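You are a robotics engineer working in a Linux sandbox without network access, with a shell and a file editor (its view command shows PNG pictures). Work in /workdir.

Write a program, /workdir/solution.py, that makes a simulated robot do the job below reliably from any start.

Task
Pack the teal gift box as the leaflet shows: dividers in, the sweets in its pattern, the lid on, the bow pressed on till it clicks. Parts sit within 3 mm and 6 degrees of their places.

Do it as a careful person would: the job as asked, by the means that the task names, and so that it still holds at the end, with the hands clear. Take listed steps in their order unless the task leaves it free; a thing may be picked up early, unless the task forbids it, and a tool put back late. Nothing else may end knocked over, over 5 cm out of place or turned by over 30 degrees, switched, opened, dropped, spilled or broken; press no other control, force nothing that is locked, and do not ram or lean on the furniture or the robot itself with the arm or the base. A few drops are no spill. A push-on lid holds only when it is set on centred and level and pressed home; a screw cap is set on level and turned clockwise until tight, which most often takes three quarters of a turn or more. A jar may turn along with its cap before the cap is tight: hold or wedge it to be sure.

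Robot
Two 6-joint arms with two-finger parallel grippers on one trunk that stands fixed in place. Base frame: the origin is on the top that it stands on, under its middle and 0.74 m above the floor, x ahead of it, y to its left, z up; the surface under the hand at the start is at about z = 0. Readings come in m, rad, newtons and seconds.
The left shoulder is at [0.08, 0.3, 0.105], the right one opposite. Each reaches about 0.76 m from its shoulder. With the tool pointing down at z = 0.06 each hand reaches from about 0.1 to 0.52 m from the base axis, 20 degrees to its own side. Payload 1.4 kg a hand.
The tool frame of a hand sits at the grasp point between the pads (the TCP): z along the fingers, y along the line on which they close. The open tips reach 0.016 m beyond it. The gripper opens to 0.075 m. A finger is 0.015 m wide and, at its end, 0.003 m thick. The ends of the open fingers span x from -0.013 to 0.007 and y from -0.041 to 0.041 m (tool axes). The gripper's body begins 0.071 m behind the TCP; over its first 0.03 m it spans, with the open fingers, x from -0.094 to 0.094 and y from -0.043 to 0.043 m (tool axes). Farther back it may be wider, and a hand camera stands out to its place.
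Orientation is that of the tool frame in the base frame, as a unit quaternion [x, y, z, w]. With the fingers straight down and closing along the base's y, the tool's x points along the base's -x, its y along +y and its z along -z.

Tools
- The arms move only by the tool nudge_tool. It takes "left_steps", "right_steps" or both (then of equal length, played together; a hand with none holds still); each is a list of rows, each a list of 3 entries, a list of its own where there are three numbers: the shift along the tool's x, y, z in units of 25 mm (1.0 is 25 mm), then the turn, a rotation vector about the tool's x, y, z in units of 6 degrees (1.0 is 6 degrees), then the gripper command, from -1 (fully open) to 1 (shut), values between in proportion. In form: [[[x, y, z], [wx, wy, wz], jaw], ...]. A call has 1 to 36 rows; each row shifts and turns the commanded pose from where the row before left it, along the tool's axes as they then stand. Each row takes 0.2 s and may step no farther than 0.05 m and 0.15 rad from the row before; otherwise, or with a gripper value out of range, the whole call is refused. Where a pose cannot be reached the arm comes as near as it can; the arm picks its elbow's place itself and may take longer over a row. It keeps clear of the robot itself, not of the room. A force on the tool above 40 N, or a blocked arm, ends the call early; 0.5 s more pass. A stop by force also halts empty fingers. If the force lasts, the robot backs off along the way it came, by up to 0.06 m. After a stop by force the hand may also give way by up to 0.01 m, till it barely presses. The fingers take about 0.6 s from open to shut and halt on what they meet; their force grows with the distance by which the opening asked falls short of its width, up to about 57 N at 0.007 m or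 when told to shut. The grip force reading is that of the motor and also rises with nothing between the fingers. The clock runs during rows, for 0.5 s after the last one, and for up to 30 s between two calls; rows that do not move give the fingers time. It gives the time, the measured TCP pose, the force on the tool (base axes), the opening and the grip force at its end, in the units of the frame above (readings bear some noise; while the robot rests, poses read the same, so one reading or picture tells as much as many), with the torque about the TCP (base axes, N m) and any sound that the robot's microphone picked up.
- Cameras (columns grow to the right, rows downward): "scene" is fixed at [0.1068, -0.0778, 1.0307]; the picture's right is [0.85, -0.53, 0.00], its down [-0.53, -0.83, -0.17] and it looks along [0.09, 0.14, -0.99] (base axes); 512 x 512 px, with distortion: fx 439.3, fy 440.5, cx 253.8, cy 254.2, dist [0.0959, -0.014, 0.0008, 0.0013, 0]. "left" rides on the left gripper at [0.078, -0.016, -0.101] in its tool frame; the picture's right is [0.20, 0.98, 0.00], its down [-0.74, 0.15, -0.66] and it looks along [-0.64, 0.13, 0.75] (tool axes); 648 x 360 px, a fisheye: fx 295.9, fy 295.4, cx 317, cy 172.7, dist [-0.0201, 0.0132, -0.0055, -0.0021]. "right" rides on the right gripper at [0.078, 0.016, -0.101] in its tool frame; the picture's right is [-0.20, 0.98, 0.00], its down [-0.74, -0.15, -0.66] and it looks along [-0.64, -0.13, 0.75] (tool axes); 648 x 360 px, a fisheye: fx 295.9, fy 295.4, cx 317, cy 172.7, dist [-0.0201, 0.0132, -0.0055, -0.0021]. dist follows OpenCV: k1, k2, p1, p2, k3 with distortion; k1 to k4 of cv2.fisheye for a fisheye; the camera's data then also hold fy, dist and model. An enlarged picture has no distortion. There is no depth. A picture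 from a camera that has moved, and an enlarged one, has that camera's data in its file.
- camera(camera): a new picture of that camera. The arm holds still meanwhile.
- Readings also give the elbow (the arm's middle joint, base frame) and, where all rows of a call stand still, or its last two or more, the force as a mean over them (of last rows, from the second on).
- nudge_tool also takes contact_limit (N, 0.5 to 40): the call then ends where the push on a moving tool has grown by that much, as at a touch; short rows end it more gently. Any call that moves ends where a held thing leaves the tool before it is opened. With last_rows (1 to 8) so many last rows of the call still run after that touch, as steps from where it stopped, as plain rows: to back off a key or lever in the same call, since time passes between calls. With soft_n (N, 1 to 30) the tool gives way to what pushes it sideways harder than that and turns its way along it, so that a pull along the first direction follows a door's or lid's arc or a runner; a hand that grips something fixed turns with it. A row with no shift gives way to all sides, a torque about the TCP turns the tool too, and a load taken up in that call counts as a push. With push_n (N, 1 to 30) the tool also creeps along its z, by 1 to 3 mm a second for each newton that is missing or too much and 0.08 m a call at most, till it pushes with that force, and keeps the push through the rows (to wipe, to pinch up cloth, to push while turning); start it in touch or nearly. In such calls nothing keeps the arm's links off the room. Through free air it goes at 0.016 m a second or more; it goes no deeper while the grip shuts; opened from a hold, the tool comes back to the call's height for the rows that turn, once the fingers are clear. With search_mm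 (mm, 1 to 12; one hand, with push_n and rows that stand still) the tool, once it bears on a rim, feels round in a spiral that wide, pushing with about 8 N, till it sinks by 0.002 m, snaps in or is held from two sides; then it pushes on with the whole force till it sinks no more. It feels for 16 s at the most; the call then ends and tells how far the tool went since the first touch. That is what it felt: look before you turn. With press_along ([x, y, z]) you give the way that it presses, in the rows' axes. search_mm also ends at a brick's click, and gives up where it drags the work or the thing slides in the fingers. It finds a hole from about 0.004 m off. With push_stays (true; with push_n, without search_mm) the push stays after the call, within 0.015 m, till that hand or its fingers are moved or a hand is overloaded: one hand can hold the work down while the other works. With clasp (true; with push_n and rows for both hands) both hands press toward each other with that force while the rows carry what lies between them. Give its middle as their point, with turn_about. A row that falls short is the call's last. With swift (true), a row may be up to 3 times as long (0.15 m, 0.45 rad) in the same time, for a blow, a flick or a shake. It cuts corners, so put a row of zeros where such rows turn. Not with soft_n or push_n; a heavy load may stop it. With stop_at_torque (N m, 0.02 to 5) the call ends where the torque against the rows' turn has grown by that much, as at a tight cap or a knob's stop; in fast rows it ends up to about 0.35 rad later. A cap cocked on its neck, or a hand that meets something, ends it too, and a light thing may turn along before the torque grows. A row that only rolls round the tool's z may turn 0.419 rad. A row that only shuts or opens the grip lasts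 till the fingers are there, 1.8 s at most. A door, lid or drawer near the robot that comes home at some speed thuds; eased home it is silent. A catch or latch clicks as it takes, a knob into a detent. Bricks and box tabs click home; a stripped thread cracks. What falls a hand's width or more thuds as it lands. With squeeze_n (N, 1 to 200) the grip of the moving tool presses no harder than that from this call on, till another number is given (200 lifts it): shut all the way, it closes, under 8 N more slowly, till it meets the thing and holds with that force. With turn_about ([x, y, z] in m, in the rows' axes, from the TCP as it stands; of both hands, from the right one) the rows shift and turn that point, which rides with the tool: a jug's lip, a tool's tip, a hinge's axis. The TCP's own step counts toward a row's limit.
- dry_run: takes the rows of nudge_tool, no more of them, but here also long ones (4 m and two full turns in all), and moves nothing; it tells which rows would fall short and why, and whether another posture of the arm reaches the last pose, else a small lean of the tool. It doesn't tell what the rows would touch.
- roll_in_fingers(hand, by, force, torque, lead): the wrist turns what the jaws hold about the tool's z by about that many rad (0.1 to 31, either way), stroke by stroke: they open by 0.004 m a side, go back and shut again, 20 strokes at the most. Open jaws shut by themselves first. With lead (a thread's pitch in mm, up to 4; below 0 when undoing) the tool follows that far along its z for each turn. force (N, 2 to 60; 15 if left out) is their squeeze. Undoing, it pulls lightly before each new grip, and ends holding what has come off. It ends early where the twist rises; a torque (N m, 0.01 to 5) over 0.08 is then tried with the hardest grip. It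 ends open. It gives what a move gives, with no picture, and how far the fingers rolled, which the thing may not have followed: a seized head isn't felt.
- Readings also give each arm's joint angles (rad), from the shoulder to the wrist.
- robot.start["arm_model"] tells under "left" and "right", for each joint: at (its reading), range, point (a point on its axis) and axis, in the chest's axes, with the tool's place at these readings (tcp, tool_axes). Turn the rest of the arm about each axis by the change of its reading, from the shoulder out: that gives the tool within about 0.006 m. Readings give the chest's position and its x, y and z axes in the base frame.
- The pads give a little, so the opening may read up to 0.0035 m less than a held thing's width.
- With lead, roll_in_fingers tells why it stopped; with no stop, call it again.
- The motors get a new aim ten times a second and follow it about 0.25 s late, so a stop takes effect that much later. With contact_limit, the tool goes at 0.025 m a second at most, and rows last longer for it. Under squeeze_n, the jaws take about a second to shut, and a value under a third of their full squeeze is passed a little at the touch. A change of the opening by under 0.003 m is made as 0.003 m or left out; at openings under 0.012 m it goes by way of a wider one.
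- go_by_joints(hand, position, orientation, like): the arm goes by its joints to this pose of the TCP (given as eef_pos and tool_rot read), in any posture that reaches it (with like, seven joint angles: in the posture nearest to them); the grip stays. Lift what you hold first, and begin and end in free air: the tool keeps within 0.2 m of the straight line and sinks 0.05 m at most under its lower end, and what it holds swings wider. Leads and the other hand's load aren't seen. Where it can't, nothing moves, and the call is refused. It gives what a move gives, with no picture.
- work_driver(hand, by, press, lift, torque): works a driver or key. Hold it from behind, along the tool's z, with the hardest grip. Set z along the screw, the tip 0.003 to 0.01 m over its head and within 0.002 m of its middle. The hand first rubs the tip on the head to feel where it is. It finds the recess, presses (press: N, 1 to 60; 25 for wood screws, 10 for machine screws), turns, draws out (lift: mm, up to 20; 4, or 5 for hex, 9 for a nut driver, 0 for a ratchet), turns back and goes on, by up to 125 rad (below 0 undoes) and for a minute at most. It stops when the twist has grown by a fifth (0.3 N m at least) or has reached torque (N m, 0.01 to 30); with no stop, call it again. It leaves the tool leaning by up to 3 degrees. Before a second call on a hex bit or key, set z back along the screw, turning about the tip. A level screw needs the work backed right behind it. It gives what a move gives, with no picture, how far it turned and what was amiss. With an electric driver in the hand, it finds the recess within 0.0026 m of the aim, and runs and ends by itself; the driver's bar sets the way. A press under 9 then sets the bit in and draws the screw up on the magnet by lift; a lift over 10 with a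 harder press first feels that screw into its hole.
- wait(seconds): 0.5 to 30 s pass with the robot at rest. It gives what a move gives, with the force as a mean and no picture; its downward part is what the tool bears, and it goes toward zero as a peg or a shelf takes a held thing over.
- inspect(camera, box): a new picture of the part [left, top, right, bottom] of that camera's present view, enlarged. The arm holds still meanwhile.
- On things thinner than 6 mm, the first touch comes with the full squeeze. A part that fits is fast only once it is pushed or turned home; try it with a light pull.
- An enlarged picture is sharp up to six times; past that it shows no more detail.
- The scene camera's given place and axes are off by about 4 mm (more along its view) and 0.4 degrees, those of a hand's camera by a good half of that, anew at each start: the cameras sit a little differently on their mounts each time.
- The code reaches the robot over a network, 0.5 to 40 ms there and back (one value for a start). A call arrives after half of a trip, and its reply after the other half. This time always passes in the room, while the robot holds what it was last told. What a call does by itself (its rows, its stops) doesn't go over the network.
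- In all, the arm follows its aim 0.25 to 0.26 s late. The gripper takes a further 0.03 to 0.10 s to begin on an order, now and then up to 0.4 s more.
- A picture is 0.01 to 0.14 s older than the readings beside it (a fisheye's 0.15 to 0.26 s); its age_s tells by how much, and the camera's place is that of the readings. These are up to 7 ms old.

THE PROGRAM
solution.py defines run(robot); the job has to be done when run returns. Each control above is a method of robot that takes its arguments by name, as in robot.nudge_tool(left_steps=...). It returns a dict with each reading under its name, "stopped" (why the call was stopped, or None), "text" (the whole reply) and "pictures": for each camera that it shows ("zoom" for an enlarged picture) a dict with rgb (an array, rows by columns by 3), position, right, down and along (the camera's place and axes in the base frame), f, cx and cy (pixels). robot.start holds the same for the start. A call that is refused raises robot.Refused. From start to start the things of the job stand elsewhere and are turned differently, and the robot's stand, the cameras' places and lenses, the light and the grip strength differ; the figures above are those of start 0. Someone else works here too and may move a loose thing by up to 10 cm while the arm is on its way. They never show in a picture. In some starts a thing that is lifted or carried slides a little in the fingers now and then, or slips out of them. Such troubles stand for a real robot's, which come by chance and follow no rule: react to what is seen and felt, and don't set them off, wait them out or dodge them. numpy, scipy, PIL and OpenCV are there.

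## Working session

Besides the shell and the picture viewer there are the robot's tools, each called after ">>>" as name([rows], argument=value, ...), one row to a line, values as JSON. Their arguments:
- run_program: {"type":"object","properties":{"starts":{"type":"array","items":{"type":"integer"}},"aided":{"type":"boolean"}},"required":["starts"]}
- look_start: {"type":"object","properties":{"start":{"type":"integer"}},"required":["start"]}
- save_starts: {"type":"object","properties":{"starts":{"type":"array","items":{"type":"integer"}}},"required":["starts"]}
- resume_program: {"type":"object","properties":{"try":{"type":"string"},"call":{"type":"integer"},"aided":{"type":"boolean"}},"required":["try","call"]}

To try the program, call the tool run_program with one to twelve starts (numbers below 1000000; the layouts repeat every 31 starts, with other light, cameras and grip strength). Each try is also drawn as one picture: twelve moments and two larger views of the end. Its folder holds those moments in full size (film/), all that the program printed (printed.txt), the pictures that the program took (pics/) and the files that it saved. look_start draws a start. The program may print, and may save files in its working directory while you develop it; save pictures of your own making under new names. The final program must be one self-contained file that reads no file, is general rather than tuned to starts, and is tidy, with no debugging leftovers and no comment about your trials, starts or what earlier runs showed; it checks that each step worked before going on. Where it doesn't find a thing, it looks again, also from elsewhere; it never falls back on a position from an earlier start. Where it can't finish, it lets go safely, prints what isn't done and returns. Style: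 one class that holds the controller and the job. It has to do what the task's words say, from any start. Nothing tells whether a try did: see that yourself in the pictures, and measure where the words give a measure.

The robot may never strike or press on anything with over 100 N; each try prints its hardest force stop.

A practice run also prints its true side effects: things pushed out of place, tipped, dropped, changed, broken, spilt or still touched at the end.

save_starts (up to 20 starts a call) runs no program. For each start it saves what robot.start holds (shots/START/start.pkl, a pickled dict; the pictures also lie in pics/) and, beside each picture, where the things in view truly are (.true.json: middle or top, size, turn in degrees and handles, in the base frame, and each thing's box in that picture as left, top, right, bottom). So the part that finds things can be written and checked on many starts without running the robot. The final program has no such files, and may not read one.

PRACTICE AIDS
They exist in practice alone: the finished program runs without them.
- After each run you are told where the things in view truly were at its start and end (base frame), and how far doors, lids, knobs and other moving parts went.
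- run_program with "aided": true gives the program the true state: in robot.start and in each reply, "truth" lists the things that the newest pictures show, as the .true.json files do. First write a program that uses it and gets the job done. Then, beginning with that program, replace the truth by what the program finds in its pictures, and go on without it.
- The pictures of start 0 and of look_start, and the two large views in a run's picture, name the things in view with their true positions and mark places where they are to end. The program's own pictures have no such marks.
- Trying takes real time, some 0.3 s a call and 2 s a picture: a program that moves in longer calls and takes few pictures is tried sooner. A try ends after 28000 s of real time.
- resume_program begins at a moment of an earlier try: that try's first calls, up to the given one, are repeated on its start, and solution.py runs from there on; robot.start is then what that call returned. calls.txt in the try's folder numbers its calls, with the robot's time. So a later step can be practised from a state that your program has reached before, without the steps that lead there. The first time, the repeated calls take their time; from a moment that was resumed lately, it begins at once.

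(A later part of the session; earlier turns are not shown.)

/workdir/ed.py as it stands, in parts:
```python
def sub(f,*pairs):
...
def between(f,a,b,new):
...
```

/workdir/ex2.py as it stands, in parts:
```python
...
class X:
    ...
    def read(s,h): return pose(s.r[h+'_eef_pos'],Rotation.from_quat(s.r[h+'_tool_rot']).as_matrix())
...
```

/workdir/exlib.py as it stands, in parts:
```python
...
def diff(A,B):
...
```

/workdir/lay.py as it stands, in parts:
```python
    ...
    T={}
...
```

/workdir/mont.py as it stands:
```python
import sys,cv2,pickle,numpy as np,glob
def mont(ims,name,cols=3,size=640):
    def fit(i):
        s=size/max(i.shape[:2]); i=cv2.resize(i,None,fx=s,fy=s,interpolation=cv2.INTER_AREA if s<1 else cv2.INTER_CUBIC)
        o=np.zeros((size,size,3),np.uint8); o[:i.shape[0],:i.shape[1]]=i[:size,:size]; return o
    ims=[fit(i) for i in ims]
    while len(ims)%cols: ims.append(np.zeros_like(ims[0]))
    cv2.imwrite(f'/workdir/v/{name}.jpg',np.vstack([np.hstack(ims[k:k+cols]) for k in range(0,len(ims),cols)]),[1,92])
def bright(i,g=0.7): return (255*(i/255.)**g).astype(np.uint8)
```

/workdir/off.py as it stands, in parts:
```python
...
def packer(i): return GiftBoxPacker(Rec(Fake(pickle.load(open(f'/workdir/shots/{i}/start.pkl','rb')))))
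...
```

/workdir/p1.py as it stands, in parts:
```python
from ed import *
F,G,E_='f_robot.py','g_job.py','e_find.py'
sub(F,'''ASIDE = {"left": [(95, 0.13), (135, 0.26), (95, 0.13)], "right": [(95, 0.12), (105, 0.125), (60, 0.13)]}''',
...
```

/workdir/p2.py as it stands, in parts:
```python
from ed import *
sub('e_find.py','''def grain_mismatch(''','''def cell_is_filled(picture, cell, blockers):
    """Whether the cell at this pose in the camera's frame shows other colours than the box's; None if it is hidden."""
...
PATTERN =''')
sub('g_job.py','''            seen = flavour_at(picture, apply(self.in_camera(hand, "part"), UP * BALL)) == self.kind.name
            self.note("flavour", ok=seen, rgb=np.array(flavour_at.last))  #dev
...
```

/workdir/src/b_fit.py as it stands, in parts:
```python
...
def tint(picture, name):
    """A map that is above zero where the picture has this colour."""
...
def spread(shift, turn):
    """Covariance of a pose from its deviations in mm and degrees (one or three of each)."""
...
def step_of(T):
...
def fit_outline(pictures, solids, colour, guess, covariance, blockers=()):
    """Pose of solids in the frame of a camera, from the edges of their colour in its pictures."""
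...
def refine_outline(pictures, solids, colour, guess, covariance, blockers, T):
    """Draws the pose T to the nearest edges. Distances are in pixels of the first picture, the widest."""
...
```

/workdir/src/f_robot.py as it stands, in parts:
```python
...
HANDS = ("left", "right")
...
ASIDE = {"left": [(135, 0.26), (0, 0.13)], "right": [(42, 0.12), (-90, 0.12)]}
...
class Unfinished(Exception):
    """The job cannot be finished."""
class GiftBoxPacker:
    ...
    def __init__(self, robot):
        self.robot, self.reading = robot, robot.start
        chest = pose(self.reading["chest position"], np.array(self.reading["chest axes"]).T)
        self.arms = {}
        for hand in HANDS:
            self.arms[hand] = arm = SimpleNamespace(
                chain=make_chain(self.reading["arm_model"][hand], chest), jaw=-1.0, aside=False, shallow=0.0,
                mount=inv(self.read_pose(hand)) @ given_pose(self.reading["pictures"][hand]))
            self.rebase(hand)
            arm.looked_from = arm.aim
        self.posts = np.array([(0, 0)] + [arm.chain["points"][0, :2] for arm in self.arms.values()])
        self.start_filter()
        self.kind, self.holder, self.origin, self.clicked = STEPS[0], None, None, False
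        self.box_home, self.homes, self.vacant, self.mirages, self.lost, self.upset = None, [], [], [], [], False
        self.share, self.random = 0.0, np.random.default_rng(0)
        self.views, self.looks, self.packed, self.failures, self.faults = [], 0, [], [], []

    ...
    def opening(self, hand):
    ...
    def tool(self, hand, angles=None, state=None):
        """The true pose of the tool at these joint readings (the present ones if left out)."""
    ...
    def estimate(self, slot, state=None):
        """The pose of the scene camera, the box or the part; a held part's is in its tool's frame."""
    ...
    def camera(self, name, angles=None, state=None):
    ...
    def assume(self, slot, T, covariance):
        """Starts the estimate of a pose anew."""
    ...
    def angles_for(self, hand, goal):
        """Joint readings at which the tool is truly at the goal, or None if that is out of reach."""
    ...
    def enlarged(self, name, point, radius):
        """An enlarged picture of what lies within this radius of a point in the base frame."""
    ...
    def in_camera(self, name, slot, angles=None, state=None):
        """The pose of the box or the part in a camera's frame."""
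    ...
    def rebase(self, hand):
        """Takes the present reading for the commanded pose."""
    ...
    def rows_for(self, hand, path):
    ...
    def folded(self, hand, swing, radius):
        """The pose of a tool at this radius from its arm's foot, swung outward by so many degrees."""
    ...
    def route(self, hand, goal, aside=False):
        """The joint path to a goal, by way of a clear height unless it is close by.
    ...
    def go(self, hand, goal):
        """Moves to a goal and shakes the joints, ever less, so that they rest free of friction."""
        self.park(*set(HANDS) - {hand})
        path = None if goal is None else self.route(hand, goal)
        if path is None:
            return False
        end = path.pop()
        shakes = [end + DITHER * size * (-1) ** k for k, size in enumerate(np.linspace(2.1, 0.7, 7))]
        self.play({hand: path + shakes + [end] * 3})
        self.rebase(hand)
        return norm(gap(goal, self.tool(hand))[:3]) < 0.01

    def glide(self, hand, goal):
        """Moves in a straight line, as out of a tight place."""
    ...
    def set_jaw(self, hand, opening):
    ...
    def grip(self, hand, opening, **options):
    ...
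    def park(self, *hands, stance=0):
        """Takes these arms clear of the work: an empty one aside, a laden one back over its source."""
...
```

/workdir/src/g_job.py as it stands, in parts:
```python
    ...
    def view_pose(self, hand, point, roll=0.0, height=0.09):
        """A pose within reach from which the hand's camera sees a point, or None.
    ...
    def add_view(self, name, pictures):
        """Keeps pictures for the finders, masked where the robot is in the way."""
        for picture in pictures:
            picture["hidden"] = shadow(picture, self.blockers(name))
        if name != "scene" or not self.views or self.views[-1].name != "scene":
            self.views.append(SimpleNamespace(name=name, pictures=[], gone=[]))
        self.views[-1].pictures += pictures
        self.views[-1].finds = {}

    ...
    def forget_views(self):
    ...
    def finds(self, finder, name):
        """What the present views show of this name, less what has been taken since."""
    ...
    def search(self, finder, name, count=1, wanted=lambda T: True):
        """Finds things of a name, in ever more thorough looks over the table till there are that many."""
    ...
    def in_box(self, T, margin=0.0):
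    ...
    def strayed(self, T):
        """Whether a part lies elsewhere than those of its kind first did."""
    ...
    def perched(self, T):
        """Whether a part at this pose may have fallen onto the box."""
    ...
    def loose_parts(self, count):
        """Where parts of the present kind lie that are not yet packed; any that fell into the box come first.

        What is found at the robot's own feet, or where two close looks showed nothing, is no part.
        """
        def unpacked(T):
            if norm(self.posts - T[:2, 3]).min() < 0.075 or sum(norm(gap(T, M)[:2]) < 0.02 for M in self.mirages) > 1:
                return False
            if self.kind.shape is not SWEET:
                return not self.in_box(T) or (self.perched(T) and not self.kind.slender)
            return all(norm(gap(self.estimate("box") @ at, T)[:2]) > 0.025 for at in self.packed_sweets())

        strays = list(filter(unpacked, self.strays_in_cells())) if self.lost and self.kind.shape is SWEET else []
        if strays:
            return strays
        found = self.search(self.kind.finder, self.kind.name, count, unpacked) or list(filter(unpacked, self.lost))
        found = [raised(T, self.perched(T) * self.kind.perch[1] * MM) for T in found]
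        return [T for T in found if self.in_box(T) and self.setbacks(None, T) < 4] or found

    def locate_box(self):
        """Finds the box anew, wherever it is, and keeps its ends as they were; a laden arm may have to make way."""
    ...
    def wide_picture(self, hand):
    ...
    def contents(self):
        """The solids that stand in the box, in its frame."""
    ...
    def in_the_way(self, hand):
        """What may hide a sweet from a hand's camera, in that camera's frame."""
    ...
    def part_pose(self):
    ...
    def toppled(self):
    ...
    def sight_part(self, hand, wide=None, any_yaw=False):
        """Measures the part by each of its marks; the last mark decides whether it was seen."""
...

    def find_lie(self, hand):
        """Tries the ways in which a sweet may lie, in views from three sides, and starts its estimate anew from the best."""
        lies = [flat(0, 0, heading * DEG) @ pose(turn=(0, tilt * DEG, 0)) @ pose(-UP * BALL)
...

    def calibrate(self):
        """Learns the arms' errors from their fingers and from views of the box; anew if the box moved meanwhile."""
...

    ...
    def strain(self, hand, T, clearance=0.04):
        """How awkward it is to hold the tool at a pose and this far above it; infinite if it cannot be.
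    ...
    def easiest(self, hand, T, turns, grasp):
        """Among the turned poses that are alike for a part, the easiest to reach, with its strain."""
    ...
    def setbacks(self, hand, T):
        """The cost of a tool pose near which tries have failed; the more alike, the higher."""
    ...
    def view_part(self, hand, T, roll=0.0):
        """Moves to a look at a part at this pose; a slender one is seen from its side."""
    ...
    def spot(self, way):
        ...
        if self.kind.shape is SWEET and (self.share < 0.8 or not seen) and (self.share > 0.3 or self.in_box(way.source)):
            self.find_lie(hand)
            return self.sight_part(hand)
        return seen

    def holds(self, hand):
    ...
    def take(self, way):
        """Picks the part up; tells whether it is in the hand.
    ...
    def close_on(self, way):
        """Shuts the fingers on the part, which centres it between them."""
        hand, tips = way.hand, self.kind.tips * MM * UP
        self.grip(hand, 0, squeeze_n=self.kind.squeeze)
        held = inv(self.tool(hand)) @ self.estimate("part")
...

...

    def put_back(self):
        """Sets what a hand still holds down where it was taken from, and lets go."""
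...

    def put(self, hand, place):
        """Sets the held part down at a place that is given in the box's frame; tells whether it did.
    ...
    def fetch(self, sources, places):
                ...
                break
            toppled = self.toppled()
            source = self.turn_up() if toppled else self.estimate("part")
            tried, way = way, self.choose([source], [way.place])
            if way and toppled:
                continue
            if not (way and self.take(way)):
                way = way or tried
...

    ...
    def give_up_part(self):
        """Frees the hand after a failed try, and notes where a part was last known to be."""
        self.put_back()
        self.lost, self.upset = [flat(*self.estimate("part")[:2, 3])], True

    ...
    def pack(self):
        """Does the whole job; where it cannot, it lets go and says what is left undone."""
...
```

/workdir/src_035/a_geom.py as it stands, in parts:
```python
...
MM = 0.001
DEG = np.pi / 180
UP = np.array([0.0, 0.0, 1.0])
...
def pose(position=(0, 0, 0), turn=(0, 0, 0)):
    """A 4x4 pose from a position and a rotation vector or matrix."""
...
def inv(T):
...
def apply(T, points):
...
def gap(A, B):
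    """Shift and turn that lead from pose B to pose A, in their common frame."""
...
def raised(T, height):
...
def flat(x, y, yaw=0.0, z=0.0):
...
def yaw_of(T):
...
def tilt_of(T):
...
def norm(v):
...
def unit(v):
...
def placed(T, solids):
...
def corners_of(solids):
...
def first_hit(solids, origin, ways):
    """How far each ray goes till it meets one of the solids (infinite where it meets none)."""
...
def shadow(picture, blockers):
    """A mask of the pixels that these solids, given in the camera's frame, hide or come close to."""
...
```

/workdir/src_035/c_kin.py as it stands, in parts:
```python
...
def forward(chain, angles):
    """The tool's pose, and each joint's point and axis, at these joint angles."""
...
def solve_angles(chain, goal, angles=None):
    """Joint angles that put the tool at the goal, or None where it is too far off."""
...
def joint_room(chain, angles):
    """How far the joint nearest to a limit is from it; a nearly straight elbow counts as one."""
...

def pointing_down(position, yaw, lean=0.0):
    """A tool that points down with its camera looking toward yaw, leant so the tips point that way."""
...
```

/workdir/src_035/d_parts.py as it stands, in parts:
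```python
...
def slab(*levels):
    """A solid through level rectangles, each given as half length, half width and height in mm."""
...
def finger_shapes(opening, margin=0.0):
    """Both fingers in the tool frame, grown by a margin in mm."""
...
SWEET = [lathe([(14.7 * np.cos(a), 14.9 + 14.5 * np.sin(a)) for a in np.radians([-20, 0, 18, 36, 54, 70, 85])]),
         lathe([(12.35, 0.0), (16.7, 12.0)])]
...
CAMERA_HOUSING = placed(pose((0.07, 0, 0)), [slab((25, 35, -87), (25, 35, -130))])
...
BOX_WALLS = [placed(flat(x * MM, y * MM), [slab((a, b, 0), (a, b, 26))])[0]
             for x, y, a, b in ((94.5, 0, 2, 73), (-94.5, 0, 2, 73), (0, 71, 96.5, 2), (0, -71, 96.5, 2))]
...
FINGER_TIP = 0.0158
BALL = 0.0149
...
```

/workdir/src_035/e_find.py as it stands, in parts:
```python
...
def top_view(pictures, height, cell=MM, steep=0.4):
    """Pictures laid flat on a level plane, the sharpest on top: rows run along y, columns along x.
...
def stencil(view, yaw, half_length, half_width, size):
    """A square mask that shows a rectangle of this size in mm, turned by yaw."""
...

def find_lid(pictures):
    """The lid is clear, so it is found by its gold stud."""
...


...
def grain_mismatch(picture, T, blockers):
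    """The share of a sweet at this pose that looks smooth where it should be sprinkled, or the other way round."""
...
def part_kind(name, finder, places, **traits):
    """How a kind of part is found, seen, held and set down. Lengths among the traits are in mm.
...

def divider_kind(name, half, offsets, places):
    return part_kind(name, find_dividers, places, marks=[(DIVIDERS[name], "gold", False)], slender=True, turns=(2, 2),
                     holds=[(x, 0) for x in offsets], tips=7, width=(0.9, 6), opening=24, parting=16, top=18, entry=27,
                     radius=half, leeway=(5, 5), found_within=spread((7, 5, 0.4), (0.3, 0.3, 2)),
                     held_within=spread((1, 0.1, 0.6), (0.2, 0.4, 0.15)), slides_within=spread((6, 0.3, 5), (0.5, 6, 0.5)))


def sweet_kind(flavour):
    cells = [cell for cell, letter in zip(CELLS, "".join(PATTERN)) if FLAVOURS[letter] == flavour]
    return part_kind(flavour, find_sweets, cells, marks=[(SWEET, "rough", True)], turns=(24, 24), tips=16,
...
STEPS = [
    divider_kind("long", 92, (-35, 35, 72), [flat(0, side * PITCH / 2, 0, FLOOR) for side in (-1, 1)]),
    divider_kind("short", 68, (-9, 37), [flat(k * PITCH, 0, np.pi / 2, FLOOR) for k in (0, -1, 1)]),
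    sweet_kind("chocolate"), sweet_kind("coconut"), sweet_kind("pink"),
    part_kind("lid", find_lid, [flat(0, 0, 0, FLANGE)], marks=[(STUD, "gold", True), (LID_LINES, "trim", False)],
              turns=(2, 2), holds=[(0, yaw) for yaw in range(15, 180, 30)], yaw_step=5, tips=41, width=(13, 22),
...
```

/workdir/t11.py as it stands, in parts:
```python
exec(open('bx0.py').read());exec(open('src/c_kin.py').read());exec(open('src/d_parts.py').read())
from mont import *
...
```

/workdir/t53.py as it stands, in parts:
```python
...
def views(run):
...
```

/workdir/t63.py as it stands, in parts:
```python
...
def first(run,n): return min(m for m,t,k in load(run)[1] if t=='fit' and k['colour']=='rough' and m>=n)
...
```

```bash
cd /workdir && cat > t73.py <<'E'
exec(open('off.py').read())
p=packer(0);cA,cB=p.arms['left'].chain,p.arms['right'].chain
tip=pose((0,0,-FINGER_TIP))
def END(half,a): return pointing_down(((half-13)*MM,0,7*MM),np.pi,(90-a)*DEG)@tip
corn=np.r_[corners_of(CAMERA_HOUSING),corners_of(placed(pose((-0.023,0,0)),[slab((37,50,-42),(37,50,-200))]))]
def room(c,T):
    q=solve_angles(c,T);return joint_room(c,q),apply(T,corn)[:,2].min(),q
def back(T,d): return T@pose((0,0,-d))
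R1=[];R2=[];a=25
for x,y,z,psi,pitch in itertools.product((.26,.31,.36),(.06,.12,.18),(.09,.11,.13),(-125,-110,-95,-80),(0,10,20)):
    V=flat(x,y,psi*DEG,z)@pose(turn=(0,-pitch*DEG,0))
    r=[]
    for half,hx in ((68.5,0),(92,-50)):
        A=V@pointing_down((hx*MM,0,0),0)@tip;r+=[room(cA,A),room(cA,back(A,.025))]
        for s in (1,-1):
            H=V@pose(turn=(s*np.pi/2,0,0))@pose((0,0,-.009));B=H@END(half,a);r+=[room(cB,B),room(cB,back(B,.05))]
        if min(k[0] for k in r)<0.05: break
    R1.append((min(k[0] for k in r),min(k[1] for k in r),x,y,z,psi,pitch))
    H=V@pose((0,0,-.009));r=[]
    for half,hx in ((68.5,-9),(92,-35)):
        B=H@END(half,a);r+=[room(cB,B),room(cB,back(B,.05))]
        for l in (-19,0,19):
            A=H@pointing_down((hx*MM,0,7*MM),0,l*DEG)@tip;r+=[room(cA,A),room(cA,back(A,.03))]
        if min(k[0] for k in r)<0.05: break
    R2.append((min(k[0] for k in r),min(k[1] for k in r),x,y,z,psi,pitch))
np.set_printoptions(precision=3)
for R in (R1,R2):
    print(np.array(sorted([r for r in R if r[1]>.06],reverse=True)[:10]))
E
time python t73.py
```

```text
[[   0.285    0.071    0.26     0.12     0.09  -110.      20.   ]
 [   0.281    0.071    0.36     0.12     0.09   -95.      20.   ]
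 [   0.28     0.071    0.31     0.18     0.09   -95.      20.   ]
 [   0.274    0.091    0.26     0.12     0.11   -95.      20.   ]
 [   0.268    0.071    0.26     0.18     0.09   -95.      20.   ]
 [   0.267    0.091    0.31     0.12     0.11   -95.      20.   ]
 [   0.263    0.091    0.26     0.06     0.11  -110.      20.   ]
 [   0.258    0.071    0.31     0.12     0.09   -95.      20.   ]
 [   0.25     0.071    0.36     0.18     0.09   -95.      20.   ]
 [   0.248    0.071    0.31     0.12     0.09  -110.      20.   ]]
[[   0.205    0.096    0.26     0.12     0.09   -80.      20.   ]
 [   0.204    0.096    0.26     0.18     0.09   -80.      20.   ]
 [   0.204    0.096    0.26     0.12     0.09   -95.      20.   ]
 [   0.202    0.096    0.26     0.12     0.09  -110.      20.   ]
 [   0.201    0.096    0.31     0.18     0.09   -80.      20.   ]
 [   0.2      0.096    0.31     0.18     0.09   -95.      20.   ]
 [   0.183    0.096    0.31     0.12     0.09   -95.      20.   ]
 [   0.181    0.096    0.31     0.12     0.09   -80.      20.   ]
 [   0.18     0.096    0.26     0.18     0.09   -95.      20.   ]
 [   0.179    0.096    0.26     0.06     0.09  -110.      20.   ]]
real	0m9.439s
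user	0m9.451s
sys	0m0.075s
```

```bash
cd /workdir && cat t53.py; cat e15.py; cat e14.py | head -40; sed -n 1,30p t59.py
```

```text
exec(open('off.py').read())
import os
from lay import sweets
def views(run):
    calls,notes,_=load(run);V=[]
    B=[k['box'] for n,t,k in notes if t=='fit' and k['colour']=='teal' and k['fit']['share']>.6][-2]
    for name,ps in pickle.load(open(f'runs/{run}/views.pkl','rb')):
        V.append((name,[dict(pic(run,calls,q['id']),camera=q['camera'],hidden=cv2.imdecode(q['hidden'],0)) for q in ps]))
    b=calls[0][2]['truth'][0];Bt=flat(*b['centre'][:2],yaw_of(B)+wrap(b['yaw']*DEG-yaw_of(B),np.pi))
    views.fix=B@inv(Bt)
    return V,calls
if __name__=='__main__':
  for s in sys.argv[1:]:
    run=glob.glob('runs/03[1-9]_start'+s)[-1][5:];V,calls=views(run);tr=calls[0][2]['truth']
    want={k:np.array([t['centre'][:2] for t in tr if k in t['name']]) for k in('box','long','short')}
    S=sweets(int(s)%31);want.update(chocolate=S[:4],coconut=S[4:8],pink=S[8:])
    want={k:apply(views.fix,np.c_[v,np.zeros(len(v))])[:,:2] for k,v in want.items()}
    R=[];sc=[]
    for n,ps in V:
        R.append({k:v for f in(find_box,find_dividers,find_sweets,find_lid,find_bow) for k,v in f(ps).items()})
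        if R[-1]['box']: sc.append('%s%d %.2f e%.0f/%.0f'%(n[0],len(ps),find_box.score,norm(R[-1]['box'][0][:2,3]-want['box'][0])*1e3,wrap(yaw_of(R[-1]['box'][0])-tr[0]['yaw']*DEG,np.pi)/DEG))
    print(s,np.round(calls[0][2]['pictures']['scene']['position'],1),', '.join(sc))
    for label,sel in (('scene',lambda n:n=='scene'),('hands',lambda n:n!='scene')):
        out=[]
        for k in list(R[0])[1:]:
            F=[]
            for (n,ps),r in zip(V,R):
                if sel(n):
                    for T in r[k]:
                        if all(norm(T[:2,3]-f)>.018 for f in F): F.append(T[:2,3])
            F=np.array(F).reshape(-1,2)
            if k in want:
                d=norm(F[:,None]-want[k]);hit=(d<.02).any(0).sum();false=F[(d>=.02).all(1)];worst=d.min(1)[d.min(1)<.02].max(initial=0)
                if hit<len(want[k]) or len(false) or worst>.012 or len(F)>len(want[k]): out.append('%s %d/%d(%d) e%.0f %s'%(k[:5],hit,len(want[k]),len(F),worst*1e3,str((false*1e2).round().astype(int).tolist() or '').replace(' ','')))
            elif len(F)!=1: out.append('%s %s'%(k,(F*1e3).round().astype(int).tolist()))
        print('  ',label,'; '.join(out))


def experiment(p):
    """survey: every look, every finder"""
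    p.calibrate();p.forget_views()
    p.view_from_above(0);p.view_from_above(1)
    for h in HANDS: p.view_from_hand(h)
    p.park(*HANDS)
    for v in p.views:
        for q in v.pictures:
            q.pop('maps',None)
            if v.name=='scene': q['camera']=p.camera('scene')
    pickle.dump([(v.name,[dict(id=q['id'],camera=q['camera'],hidden=cv2.imencode('.png',q['hidden'])[1]) for q in v.pictures]) for v in p.views],open('views.pkl','wb'))


def experiment(p):
    """whole job; one part of each kind in DROP is let go on its way"""
    rnd=np.random.default_rng(int(p.robot.start['left_eef_pos'][0]*1e5));put=p.put;done=set();nth={k:rnd.integers(1,5) for k in DROP}
    def dropping(hand,place):
        if p.kind.name in DROP and p.kind.name not in done and len(p.open_places(p.kind))<=nth[p.kind.name]:
            done.add(p.kind.name)
            goal=p.easiest(hand,p.estimate('box')@place,p.kind.turns[1],inv(p.estimate('part')))[1]@inv(p.estimate('part'))
            path=p.route(hand,raised(goal,.057));k=max(2,int(len(path)*rnd.uniform(*DROP[p.kind.name])))
            rows=p.rows_for(hand,path[:k]);p.set_jaw(hand,p.opening(hand)+.008)
            for r in rows[-3:]: r[2]=p.arms[hand].jaw
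            for a in range(0,len(rows),36): p.reading=p.robot.nudge_tool(**{hand+'_steps':rows[a:a+36]},squeeze_n=200 if a+36>=len(rows) else p.kind.squeeze)
            p.rebase(hand);p.grip(hand,0,squeeze_n=p.kind.squeeze)
            tr=p.robot.camera(camera='scene').get('truth',[]);c=p.tool(hand)[:3,3]
            p.note('dropped',at=c*1e3,inbox=apply(inv(p.estimate('box')),c)*1e3,t=[(np.array(t['centre'])*1e3,t['tilt']) for t in tr if p.kind.name in t['name'] and (t['tilt']>3 or t['centre'][2]>.022)])
            return False
        return put(hand,place)
    p.put=dropping
    p.pack()
DROP={'chocolate':(.6,.9),'coconut':(.6,.9),'lid':(.3,.9),'bow':(.3,.9)}
exec(open('off.py').read())
def tours(run):
    calls,notes,_=load(run);out=[];P=packer(0)
    ns=sorted({n for n,t,k in notes if t=='search' and k['looks']>=3 and k['name'] in('chocolate','coconut','pink')})
    for n in ns:
        ids=[i for i in range(max(0,n-22),n+1) if calls[i][0]=='camera']
        if len(ids)<8 or ids[-1]!=n: continue
        ps=[]
        for i in ids:
            c=list(calls[i][2]['pictures'])[0];p=pic(run,calls,'%03d_%s'%(i,c));p['camera']=given_pose(p)
            p['hidden']=shadow(p,placed(inv(P.mount(c)),finger_shapes(.075,1.5)+PALM));ps.append(p)
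        out.append((n,ps))
    return out
if __name__=='__main__':
  ims=[]
  for run in sys.argv[1:]:
    for n,ps in tours(run)[:4]:
        F=[]
        for q in [[p] for p in ps]+[ps]:
            for T in find_sweets(q)['chocolate']:
                if all(norm(T[:2,3]-f)>.018 for f in F): F.append(T[:2,3])
        print(run,n,(np.array(F)*1e3).round().astype(int).tolist())
        v=find_sweets.view;im=v['rgb'][...,::-1].copy();m=v['masks'][0];im[m&~ndimage.binary_erosion(m)]=(0,255,0)
        for f in F: cv2.circle(im,tuple(((f-TABLE[0])*1e3).astype(int).tolist()),22,(0,0,255),2)
        if len(ims)<6: ims.append(im[600:] if ps[0]['camera'][1,3]>0 else im[:780])
  mont(ims,'a',3,520)
```

```bash
cd /workdir && cat > t74.py <<'E'
exec(open('t53.py').read().split("if __name__")[0])
def find_dividers2(pictures):
    """Finds the gold strips of a divider's length, which may cross each other or be partly hidden."""
    view = top_view(pictures, 0.017, 2 * MM)
    gold = ndimage.binary_dilation(top_view(pictures, 0.017)["rgb"] is None or tint(view, "gold") > 0) & view["seen"]
    gold = gold.astype(np.float32)
    worth = np.where(view["seen"], 2.5 * gold - 1.5, 0).astype(np.float32)
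    found = {"long": [], "short": []}
    if gold.sum() < 100:
        return found
    yaws = np.arange(0, np.pi, 2.5 * DEG)
    for name, half in (("long", 92), ("short", 68)):
        scores = []
        for yaw in yaws:
            core, wide, inner, outer = (stencil(view, yaw, half + a, b, 54) for a, b in ((0, 1), (2, 9), (12, 14), (14, 20)))
            scores.append(cv2.filter2D(worth, -1, core / core.sum() + 0.05 * wide / wide.sum() - 0.3 * (outer - inner) / (outer - inner).sum()))
        best, turn = np.max(scores, 0), np.argmax(scores, 0)
        for cell in sorted(zip(*np.nonzero(best > 1.1)), key=lambda cell: -best[cell]):
            T = flat(*view["points"][cell][:2], yaws[turn[cell]], 0.008)
            steps = [step_of(inv(other) @ T) for other in found["long"] + found["short"]]
            if not any(abs(s[0]) < 0.12 and abs(s[1]) < 0.02 and abs(np.sin(s[5])) < 0.4 for s in steps):
                found[name].append(T);SC.append(round(float(best[cell]),2))
    return found
if __name__=='__main__':
  for s in sys.argv[1:]:
    run=glob.glob('runs/031_start'+s)[-1][5:];V,calls=views(run);tr=calls[0][2]['truth']
    want={k:np.array([t['centre'][:2] for t in tr if k in t['name']]) for k in('long','short')}
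    want={k:apply(views.fix,np.c_[v,np.zeros(len(v))])[:,:2] for k,v in want.items()}
    for f in (find_dividers,find_dividers2):
      SC=[];t=time.time();R=[f(ps) for n,ps in V];out=[]
      for label,sel in (('scene',lambda n:n=='scene'),('hands',lambda n:n!='scene')):
        for k in want:
            F=[]
            for (n,ps),r in zip(V,R):
                if sel(n):
                    for T in r[k]:
                        if all(norm(T[:2,3]-f)>.018 for f in F): F.append(T[:2,3])
            F=np.array(F).reshape(-1,2)
            d=norm(F[:,None]-want[k]);hit=(d<.02).any(0).sum();worst=d.min(1)[d.min(1)<.02].max(initial=0)
            out.append('%s%s %d/%d(%d) e%.0f'%(label[0],k[0],hit,len(want[k]),len(F),worst*1e3))
      print(s,'; '.join(out),'%.0fs'%(time.time()-t),SC[:6])
E
python t74.py 143 142 145 138 148 126 144 121
```

```text
143 sl 2/2(2) e1; ss 3/3(3) e2; hl 1/2(1) e0; hs 3/3(3) e2 6s []
143 sl 2/2(2) e2; ss 3/3(3) e2; hl 1/2(3) e4; hs 2/3(2) e4 17s [1.45, 1.45, 1.47, 1.46, 1.46, 1.38]
142 sl 2/2(2) e2; ss 3/3(3) e3; hl 0/2(0) e0; hs 2/3(2) e7 6s []
142 sl 2/2(2) e2; ss 3/3(3) e2; hl 1/2(1) e4; hs 2/3(3) e7 17s [1.44, 1.41, 1.46, 1.46, 1.45, 1.12]
145 sl 1/2(1) e2; ss 3/3(3) e2; hl 2/2(2) e3; hs 3/3(4) e16 6s []
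145 sl 2/2(2) e2; ss 3/3(3) e2; hl 2/2(3) e10; hs 3/3(6) e18 34s [1.46, 1.17, 1.48, 1.47, 1.47, 1.16]
138 sl 0/2(0) e0; ss 3/3(3) e1; hl 1/2(1) e10; hs 3/3(3) e8 6s []
138 sl 1/2(1) e1; ss 3/3(3) e2; hl 2/2(2) e8; hs 3/3(4) e16 20s [1.3, 1.48, 1.47, 1.47, 1.47, 1.5]
148 sl 1/2(1) e3; ss 3/3(3) e3; hl 1/2(1) e14; hs 3/3(3) e14 6s []
148 sl 0/2(0) e0; ss 3/3(4) e5; hl 2/2(2) e16; hs 2/3(4) e18 25s [1.45, 1.44, 1.43, 1.32, 1.47, 1.5]
126 sl 2/2(2) e0; ss 3/3(3) e2; hl 2/2(2) e5; hs 3/3(3) e13 6s []
126 sl 2/2(5) e2; ss 0/3(0) e0; hl 2/2(3) e20; hs 3/3(8) e9 35s [1.48, 1.48, 1.14, 1.13, 1.13, 1.38]
144 sl 2/2(2) e13; ss 3/3(3) e14; hl 1/2(1) e9; hs 3/3(4) e14 7s []
144 sl 2/2(2) e15; ss 3/3(3) e16; hl 2/2(4) e12; hs 3/3(6) e12 29s [1.47, 1.47, 1.49, 1.48, 1.48, 1.13]
121 sl 0/2(0) e0; ss 1/3(1) e4; hl 2/2(2) e3; hs 3/3(3) e5 5s []
121 sl 0/2(0) e0; ss 2/3(2) e3; hl 2/2(3) e5; hs 3/3(7) e10 26s [1.49, 1.46, 1.43, 1.42, 1.12, 1.35]
```

```bash
cd /workdir && cat > t.py <<'E'
exec(open('ed.py').read())
sub('e_find.py','''def find_lid(pictures):''','''def find_fallen_dividers(pictures):
    """The broad gold strip that best suits each length of divider; it may cross others or be partly hidden."""
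    view, found = top_view(pictures, 0.019, 2 * MM), {}
    worth = (view["seen"] * np.where(tint(view, "gold") > 0, 1, -1)).astype(np.float32)
    for name, half in (("long", 92), ("short", 68)):
        best = (0.75, [])
        for yaw in np.arange(0, np.pi, 3 * DEG):
            strip, inner, outer = (stencil(view, yaw, half + a, b, 56) for a, b in ((0, 6), (4, 12), (16, 18)))
            score = cv2.filter2D(worth, -1, strip / strip.sum() - 0.4 * (outer - inner) / (outer - inner).sum())
            spot = np.unravel_index(score.argmax(), score.shape)
            if score[spot] > best[0]:
                best = (score[spot], [flat(*view["points"][spot][:2], yaw, 0.008)])
        found[name] = best[1]
    return found


def find_lid(pictures):''',
'''def divider_kind(name, half, offsets, places):
    return part_kind(''','''def divider_kind(name, half, offsets, places):
    """A kind of divider, which also tells how one is held by its edges when it has fallen flat."""
    kind = part_kind(''',
'''slides_within=spread((6, 0.3, 5), (0.5, 6, 0.5)))
''','''slides_within=spread((6, 0.3, 5), (0.5, 6, 0.5)))
    kind.fallen = SimpleNamespace(**{**vars(kind), "width": (13, 20), "opening": 28, "squeeze": 12, "top": 30, "radius": 30,
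                                     "found_within": spread(5, (1, 2, 2)), "held_within": spread((1, 1, 0.3), (3, 0.5, 3))})
    return kind
''')
sub('c_kin.py','''def pointing_down(position, yaw, lean=0.0):''','''def tips_at(position, yaw, lean=0.0):
    """Like pointing_down, but with the fingertips at this position."""
    return pointing_down(position, yaw, lean) @ pose((0, 0, -FINGER_TIP))


def pointing_down(position, yaw, lean=0.0):''')
sub('f_robot.py','''self.kind, self.holder, self.origin, self.clicked = STEPS[0], None, None, False''',
'''self.kind, self.holder, self.giver, self.origin, self.clicked = STEPS[0], None, None, None, False''',
'''        self.park(*set(HANDS) - {hand})''','''        self.park(*set(HANDS) - {hand, self.giver})''')
sub('g_job.py','''        """Keeps pictures for the finders, masked where the robot is in the way."""
        for picture in pictures:
            picture["hidden"] = shadow(picture, self.blockers(name))
''','''        """Keeps pictures for the finders, masked where they show the robot or the dividers that are already in."""
        for picture in pictures:
            known = placed(self.in_camera(name, "box"), self.contents() * self.kind.slender)
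            picture["hidden"] = shadow(picture, self.blockers(name) + known)
''',
'''                return not self.in_box(T) or (self.perched(T) and not self.kind.slender)''',
'''                return not self.in_box(T) or self.perched(T)''',
'''        found = self.search(self.kind.finder, self.kind.name, count, unpacked) or list(filter(unpacked, self.lost))
        found = [raised(T, self.perched(T) * self.kind.perch[1] * MM) for T in found]
''','''        found = self.search(self.kind.finder, self.kind.name, count, unpacked)
        if not found and self.lost and self.kind.slender:
            found = list(filter(unpacked, self.finds(find_fallen_dividers, self.kind.name)))[:1]
        found = [raised(T, self.perched(T) * self.kind.perch[1] * MM) for T in found or filter(unpacked, self.lost)]
''',
'''        self.lost, self.upset = [flat(*self.estimate("part")[:2, 3])], True''',
'''        T = self.estimate("part")
        self.lost, self.upset = [flat(*T[:2, 3], yaw_of(T))], True''',
'''            self.find_lie(hand)
            return self.sight_part(hand)
        return seen
''','''            self.find_lie(hand, self.sweet_lies, spread(2, (4, 4, 0.1)))
            return self.sight_part(hand)
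        if self.kind.slender and self.lost and (self.share < 0.7 or self.strayed(way.source)):
            self.find_lie(hand, self.divider_lies, spread(3, (12, 3, 3)))
            return self.sight_part(hand) and self.view_part(hand, self.estimate("part")) and self.sight_part(hand)
        return seen
''',
'''        hand, tips = way.hand, self.kind.tips * MM * UP
''','''        hand, tips = way.hand, apply(way.grasp, (0, 0, FINGER_TIP))
''',
'''            toppled = self.toppled()
            source =''','''            toppled = self.toppled()
            if toppled and self.kind.slender:
                if self.stand_up(way):
                    return way
                break
            source =''',
'''    def put_back(self):''','''    def edge_way(self, hand):
        """The easiest way to take a fallen divider by its edges, at a spot where the fingers have room."""
        ways = []
        for T, x in itertools.product((self.estimate("part"), self.estimate("part") @ flat(0, 0, np.pi)), (0, -18, -36)):
            line = flat(*apply(T, UP * 0.009)[:2], yaw_of(T), apply(T, UP * 0.009)[2]) @ pose(turn=(0, -np.arcsin(T[2, 0]), 0))
            pick = line @ tips_at((x * MM, 0, -0.0027 - 0.009 * abs(T[2, 2])), 0)
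            spots = apply(inv(self.estimate("box")) @ pick, [(a, b, FINGER_TIP - 0.002) for a in (-0.008, 0, 0.007)
                                                             for b in (-0.018, -0.015, -0.012, 0.012, 0.015, 0.018)])
            blocked = (first_hit(BOX_WALLS + self.contents(), spots.mean(0) + UP, unit(spots - spots.mean(0) - UP)) < 1).any()
            ways.append(SimpleNamespace(cost=self.strain(hand, pick) + self.setbacks(hand, pick) + 5 * blocked - 0.005 * x,
                                        hand=hand, source=T, grasp=inv(T) @ pick, x=x * MM))
        return min(ways, key=lambda way: way.cost)

    def hand_over(self, hand, grasp):
        """Passes the held divider to the other hand, which takes it with this grasp; tells whether that worked."""
        self.assume("part", self.part_pose(), spread(3, 2))
        self.giver, self.holder = self.holder, None
        self.set_jaw(hand, self.kind.opening * MM)

        def aim(back=0.0):
            return self.estimate("part") @ grasp @ pose((0, 0, -back))

        near = all(self.go(hand, aim(back)) and self.sight_part(hand) for back in (0.04, 0.025, 0.025))
        self.note("near", ok=near, miss=gap(aim(0.025), self.tool(hand)) * np.r_[[1e3] * 3, [57.3] * 3])  #dev
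        if near and self.glide(hand, aim()):
            self.close_on(SimpleNamespace(hand=hand, grasp=grasp))
        passed = self.holds(hand)
        if not passed:
            self.assume("part", inv(self.tool(self.giver)) @ self.estimate("part"), self.kind.held_within)
            hand, self.holder, self.giver = self.giver, self.giver, hand
        self.grip(self.giver, 0.032, squeeze_n=200)
        self.glide(self.giver, self.tool(self.giver) @ pose((0, 0, -0.035)))
        self.giver = None
        return passed and self.holds(hand)

    def stand_up(self, way):
        """Gets a fallen divider upright into the hand that is to put it in; tells whether it did.

        That hand lifts it by its edges and holds it out. The other takes its end, turns it and passes it back.
        """
        kind, hand, other = self.kind, way.hand, HANDS[way.hand == "left"]
        edge, self.kind = self.edge_way(hand), kind.fallen
        self.note("edge", cost=edge.cost, x=edge.x * 1e3, source=edge.source)  #dev
        self.failures.append((hand, edge.source @ edge.grasp))
        taken = edge.cost < np.inf and self.take(edge)
        self.kind, origin, side = kind, self.origin, 1 if hand == "left" else -1
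        line = flat(0.28, 0.12 * side, -95 * side * DEG, 0.1) @ pose(turn=(0, -20 * DEG, 0))
        grasps = [tips_at((kind.holds[0][0] * MM, 0, kind.tips * MM), 0, lean * DEG) for lean in (0, 10, -10, 19, -19)]
        grasp = min(grasps, key=lambda G: self.easiest(hand, way.goal, 2, G)[0] + 1.5 * abs(G[0, 2]))
        done = (taken and self.go(hand, line @ tips_at((edge.x, 0, -0.003), 0)) and self.holds(hand) and self.sight_part(hand)
                and self.hand_over(other, tips_at(((kind.radius - 13) * MM, 0, 0.007), np.pi, 65 * DEG))
                and self.go(other, line @ pose(-UP * 0.009) @ inv(self.estimate("part"))) and self.sight_part(other)
                and self.hand_over(hand, grasp))
        self.forget_views()
        if self.holder:
            self.origin = origin if self.holder == hand else self.arms[other].aim
        if taken and not done:
            self.give_up_part()
        return done

    def put_back(self):''')
between('g_job.py','    def find_lie(self, hand):','    def calibrate(self):','''    def sweet_lies(self, hand, T):
        """The scores and poses in the hand's camera of the ways in which a sweet may lie there; upright first."""
        lies = [flat(0, 0, heading * DEG) @ pose(turn=(0, tilt * DEG, 0)) @ pose(-UP * BALL)
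                for heading, tilt in [*itertools.product(range(0, 360, 30), (70, 115)), (0, 175)]]
        picture = self.enlarged(hand, apply(T, UP * BALL), 0.07)
        eye, blockers = inv(self.camera(hand)), self.in_the_way(hand)
        fits = [fit_outline([picture], SWEET, "rough", eye @ T, spread((7, 7, 2), 0.1), blockers)]
        for guess in eye @ pose(apply(inv(eye) @ fits[0].pose, UP * BALL)) @ lies:
            fits.append(refine_outline([picture], SWEET, "rough", guess, spread(3, (12, 5, 0.1)), blockers, guess))
        return [(fit.share - 1.5 * grain_mismatch(picture, fit.pose, blockers) + 0.1 * (fit is fits[0]), fit.pose)
                for fit in fits]

    def divider_lies(self, hand, T):
        """The same for a divider, which may stand or lie on either face."""
        picture, blockers, lies = self.wide_picture(hand), self.in_the_way(hand), []
        line = inv(self.camera(hand)) @ flat(*apply(T, UP * 0.009)[:2], yaw_of(T), 0.015)
        for turn in (pose(turn=(roll * DEG, 0, 0)) for roll in (0, 90, -90)):
            axes = np.kron(np.eye(2), turn[:3, :3])
            doubt = axes.T @ spread((8, 6, 10), (12, 5, 3)) @ axes
            fit = fit_outline([picture], self.kind.shape, "gold", line @ turn @ pose(-UP * 0.009), doubt, blockers)
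            self.note("fit", fit=vars(fit), guess=line @ turn @ pose(-UP * 0.009), prior=doubt, colour="gold", pictures=[picture], solids=self.kind.shape, blockers=blockers)  #dev
            lies.append((fit.share, fit.pose))
        return lies

    def find_lie(self, hand, lies, doubt):
        """Tries the ways in which the part may lie, in views from three sides, and starts its estimate anew from the best."""
        T, views = self.estimate("part"), []
        for roll in np.radians([0, 70, -70]):
            if not roll or self.go(hand, self.view_pose(hand, T[:3, 3], roll, T[2, 3] + 0.075)):
                views.append([(score, self.camera(hand) @ lie) for score, lie in lies(hand, T)])
                upright, *others = (score for score, _ in views[-1])
                self.note("lie", upright=upright, best=max(others))  #dev
                if upright > max(0.55, *others) + 0.1:
                    break
        best = max(zip(*views), key=lambda lie: sum(score for score, _ in lie))
        T = max(best, key=lambda view: view[0])[1]
        self.assume("part", T, doubt if tilt_of(T) > 45 * DEG else self.kind.found_within)

''')
E
python t.py && cat > e17.py <<'E'


def experiment(p):
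    """dividers only; NDROP of them are let go on their way"""
    rnd=np.random.default_rng(int(p.robot.start['left_eef_pos'][0]*1e5));put=p.put;count=[0];which=set(rnd.choice(6,NDROP,replace=False))
    def truth():
        tr=p.robot.camera(camera='scene').get('truth',[])
        return [(np.array(t['centre'])*1e3,t['yaw'],t['tilt']) for t in tr if p.kind.name in t['name'] and (t['tilt']>3 or t['centre'][2]>.019)]
    def dropping(hand,place):
        count[0]+=1
        if count[0]-1 in which:
            goal=p.easiest(hand,p.estimate('box')@place,p.kind.turns[1],inv(p.estimate('part')))[1]@inv(p.estimate('part'))
            p.park(*set(HANDS)-{hand})
            path=p.route(hand,raised(goal,.04));k=max(4,int(len(path)*rnd.uniform(*SPAN)))
            rows=p.rows_for(hand,path[:k]);p.set_jaw(hand,p.opening(hand)+.008)
            for r in rows[-3:]: r[2]=p.arms[hand].jaw
            for a in range(0,len(rows),36): p.reading=p.robot.nudge_tool(**{hand+'_steps':rows[a:a+36]},squeeze_n=200)
            p.rebase(hand);p.grip(hand,0,squeeze_n=200);c=p.tool(hand)[:3,3]
            p.note('dropped',at=c*1e3,inbox=apply(inv(p.estimate('box')),c)*1e3,t=truth())
            return False
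        return put(hand,place)
    p.put=dropping
    del STEPS[2:]
    fetch=p.fetch;n=[0]
    def counted(*a):
        n[0]+=1
        if n[0]>MOST: raise Unfinished('enough')
        return fetch(*a)
    p.fetch=counted
    p.pack()
NDROP=2;SPAN=(.2,.8);MOST=10
E
python build.py e17.py && cat > t75.py <<'E'
exec(open('off.py').read())
corn=np.r_[corners_of(CAMERA_HOUSING),corners_of(finger_shapes(.03)),corners_of(placed(pose((-0.023,0,0)),[slab((37,50,-42),(37,50,-200))]))]
np.set_printoptions(precision=2)
for hand,other,side in (('left','right',1),('right','left',-1)):
  for s in (1,-1):
    p=packer(0);c=p.arms[other].chain;arm=p.arms[other]
    line = flat(0.28, 0.12 * side, -95 * side * DEG, 0.1) @ pose(turn=(0, -20 * DEG, 0))
    END=tips_at((.055,0,.007),np.pi,65*DEG)
    arm.aim=p.angles_for(other,p.folded(other,*ASIDE[other][0]));arm.aside=True
    H=line@pose(turn=(s*np.pi/2,0,0))@pose((0,0,-.009));H2=line@pose((0,0,-.009))
    for goal,aside in ((H@END@pose((0,0,-.04)),0),(H@END,0),(H2@END,0),(H2@END@pose((0,0,-.035)),0),(p.folded(other,*ASIDE[other][0]),1)):
        path=np.array([arm.aim]+p.route(other,goal,bool(aside)));arm.aim=path[-1]
        Ts=[forward(c,q)[0] for q in path]
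        print(other,s,len(path),'low %.0f'%min(apply(T,corn)[:,2].min()*1e3 for T in Ts),'jump %.2f'%np.abs(np.diff(path,axis=0)).max(),'room %.2f'%min(joint_room(c,q) for q in path),path[-1], 'wristz %.0f'%(1e3*min(forward(c,q)[1][3:,2].min() for q in path)))
E
python t75.py
```

```text
2178 lines
right 1 55 low 93 jump 0.10 room 0.19 [ 1.25 -0.26  2.74 -0.58  1.79 -1.65] wristz 170
right 1 6 low 81 jump 0.08 room 0.32 [ 1.22 -0.05  2.64 -0.69  1.76 -1.66] wristz 158
right 1 39 low 81 jump 0.09 room 0.40 [ 0.92  0.09  1.86  0.49  1.18 -0.42] wristz 158
right 1 6 low 112 jump 0.04 room 0.70 [ 0.88  0.    1.85  0.6   1.16 -0.46] wristz 252
right 1 39 low 94 jump 0.10 room 0.19 [-0.73 -0.42  2.22  1.35  1.57 -0.  ] wristz 241
right -1 35 low 93 jump 0.10 room 0.19 [0.51 0.39 1.83 0.52 0.34 0.57] wristz 170
right -1 6 low 81 jump 0.11 room 0.31 [0.61 0.4  1.91 0.22 0.39 0.81] wristz 158
right -1 39 low 81 jump 0.08 room 0.36 [ 0.92  0.09  1.86  0.49  1.18 -0.42] wristz 158
right -1 6 low 112 jump 0.04 room 0.70 [ 0.88  0.    1.85  0.6   1.16 -0.46] wristz 252
right -1 39 low 94 jump 0.10 room 0.19 [-0.73 -0.42  2.22  1.35  1.57 -0.  ] wristz 241
left 1 53 low 93 jump 0.13 room 0.20 [0.51 0.39 1.83 0.52 0.34 0.57] wristz 170
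left 1 6 low 81 jump 0.11 room 0.31 [0.61 0.4  1.91 0.22 0.39 0.81] wristz 158
left 1 39 low 81 jump 0.08 room 0.36 [ 0.92  0.09  1.86  0.49  1.18 -0.42] wristz 158
left 1 6 low 112 jump 0.04 room 0.70 [ 0.88  0.    1.85  0.6   1.16 -0.46] wristz 252
left 1 62 low 94 jump 0.11 room 0.20 [-2.36  0.12  1.75  1.26  1.57 -0.  ] wristz 241
left -1 73 low 93 jump 0.13 room 0.20 [ 1.25 -0.26  2.74 -0.58  1.79 -1.65] wristz 170
left -1 6 low 81 jump 0.08 room 0.32 [ 1.22 -0.05  2.64 -0.69  1.76 -1.66] wristz 158
left -1 39 low 81 jump 0.09 room 0.40 [ 0.92  0.09  1.86  0.49  1.18 -0.42] wristz 158
left -1 6 low 112 jump 0.04 room 0.70 [ 0.88  0.    1.85  0.6   1.16 -0.46] wristz 252
left -1 62 low 94 jump 0.11 room 0.20 [-2.36  0.12  1.75  1.26  1.57 -0.  ] wristz 241
```

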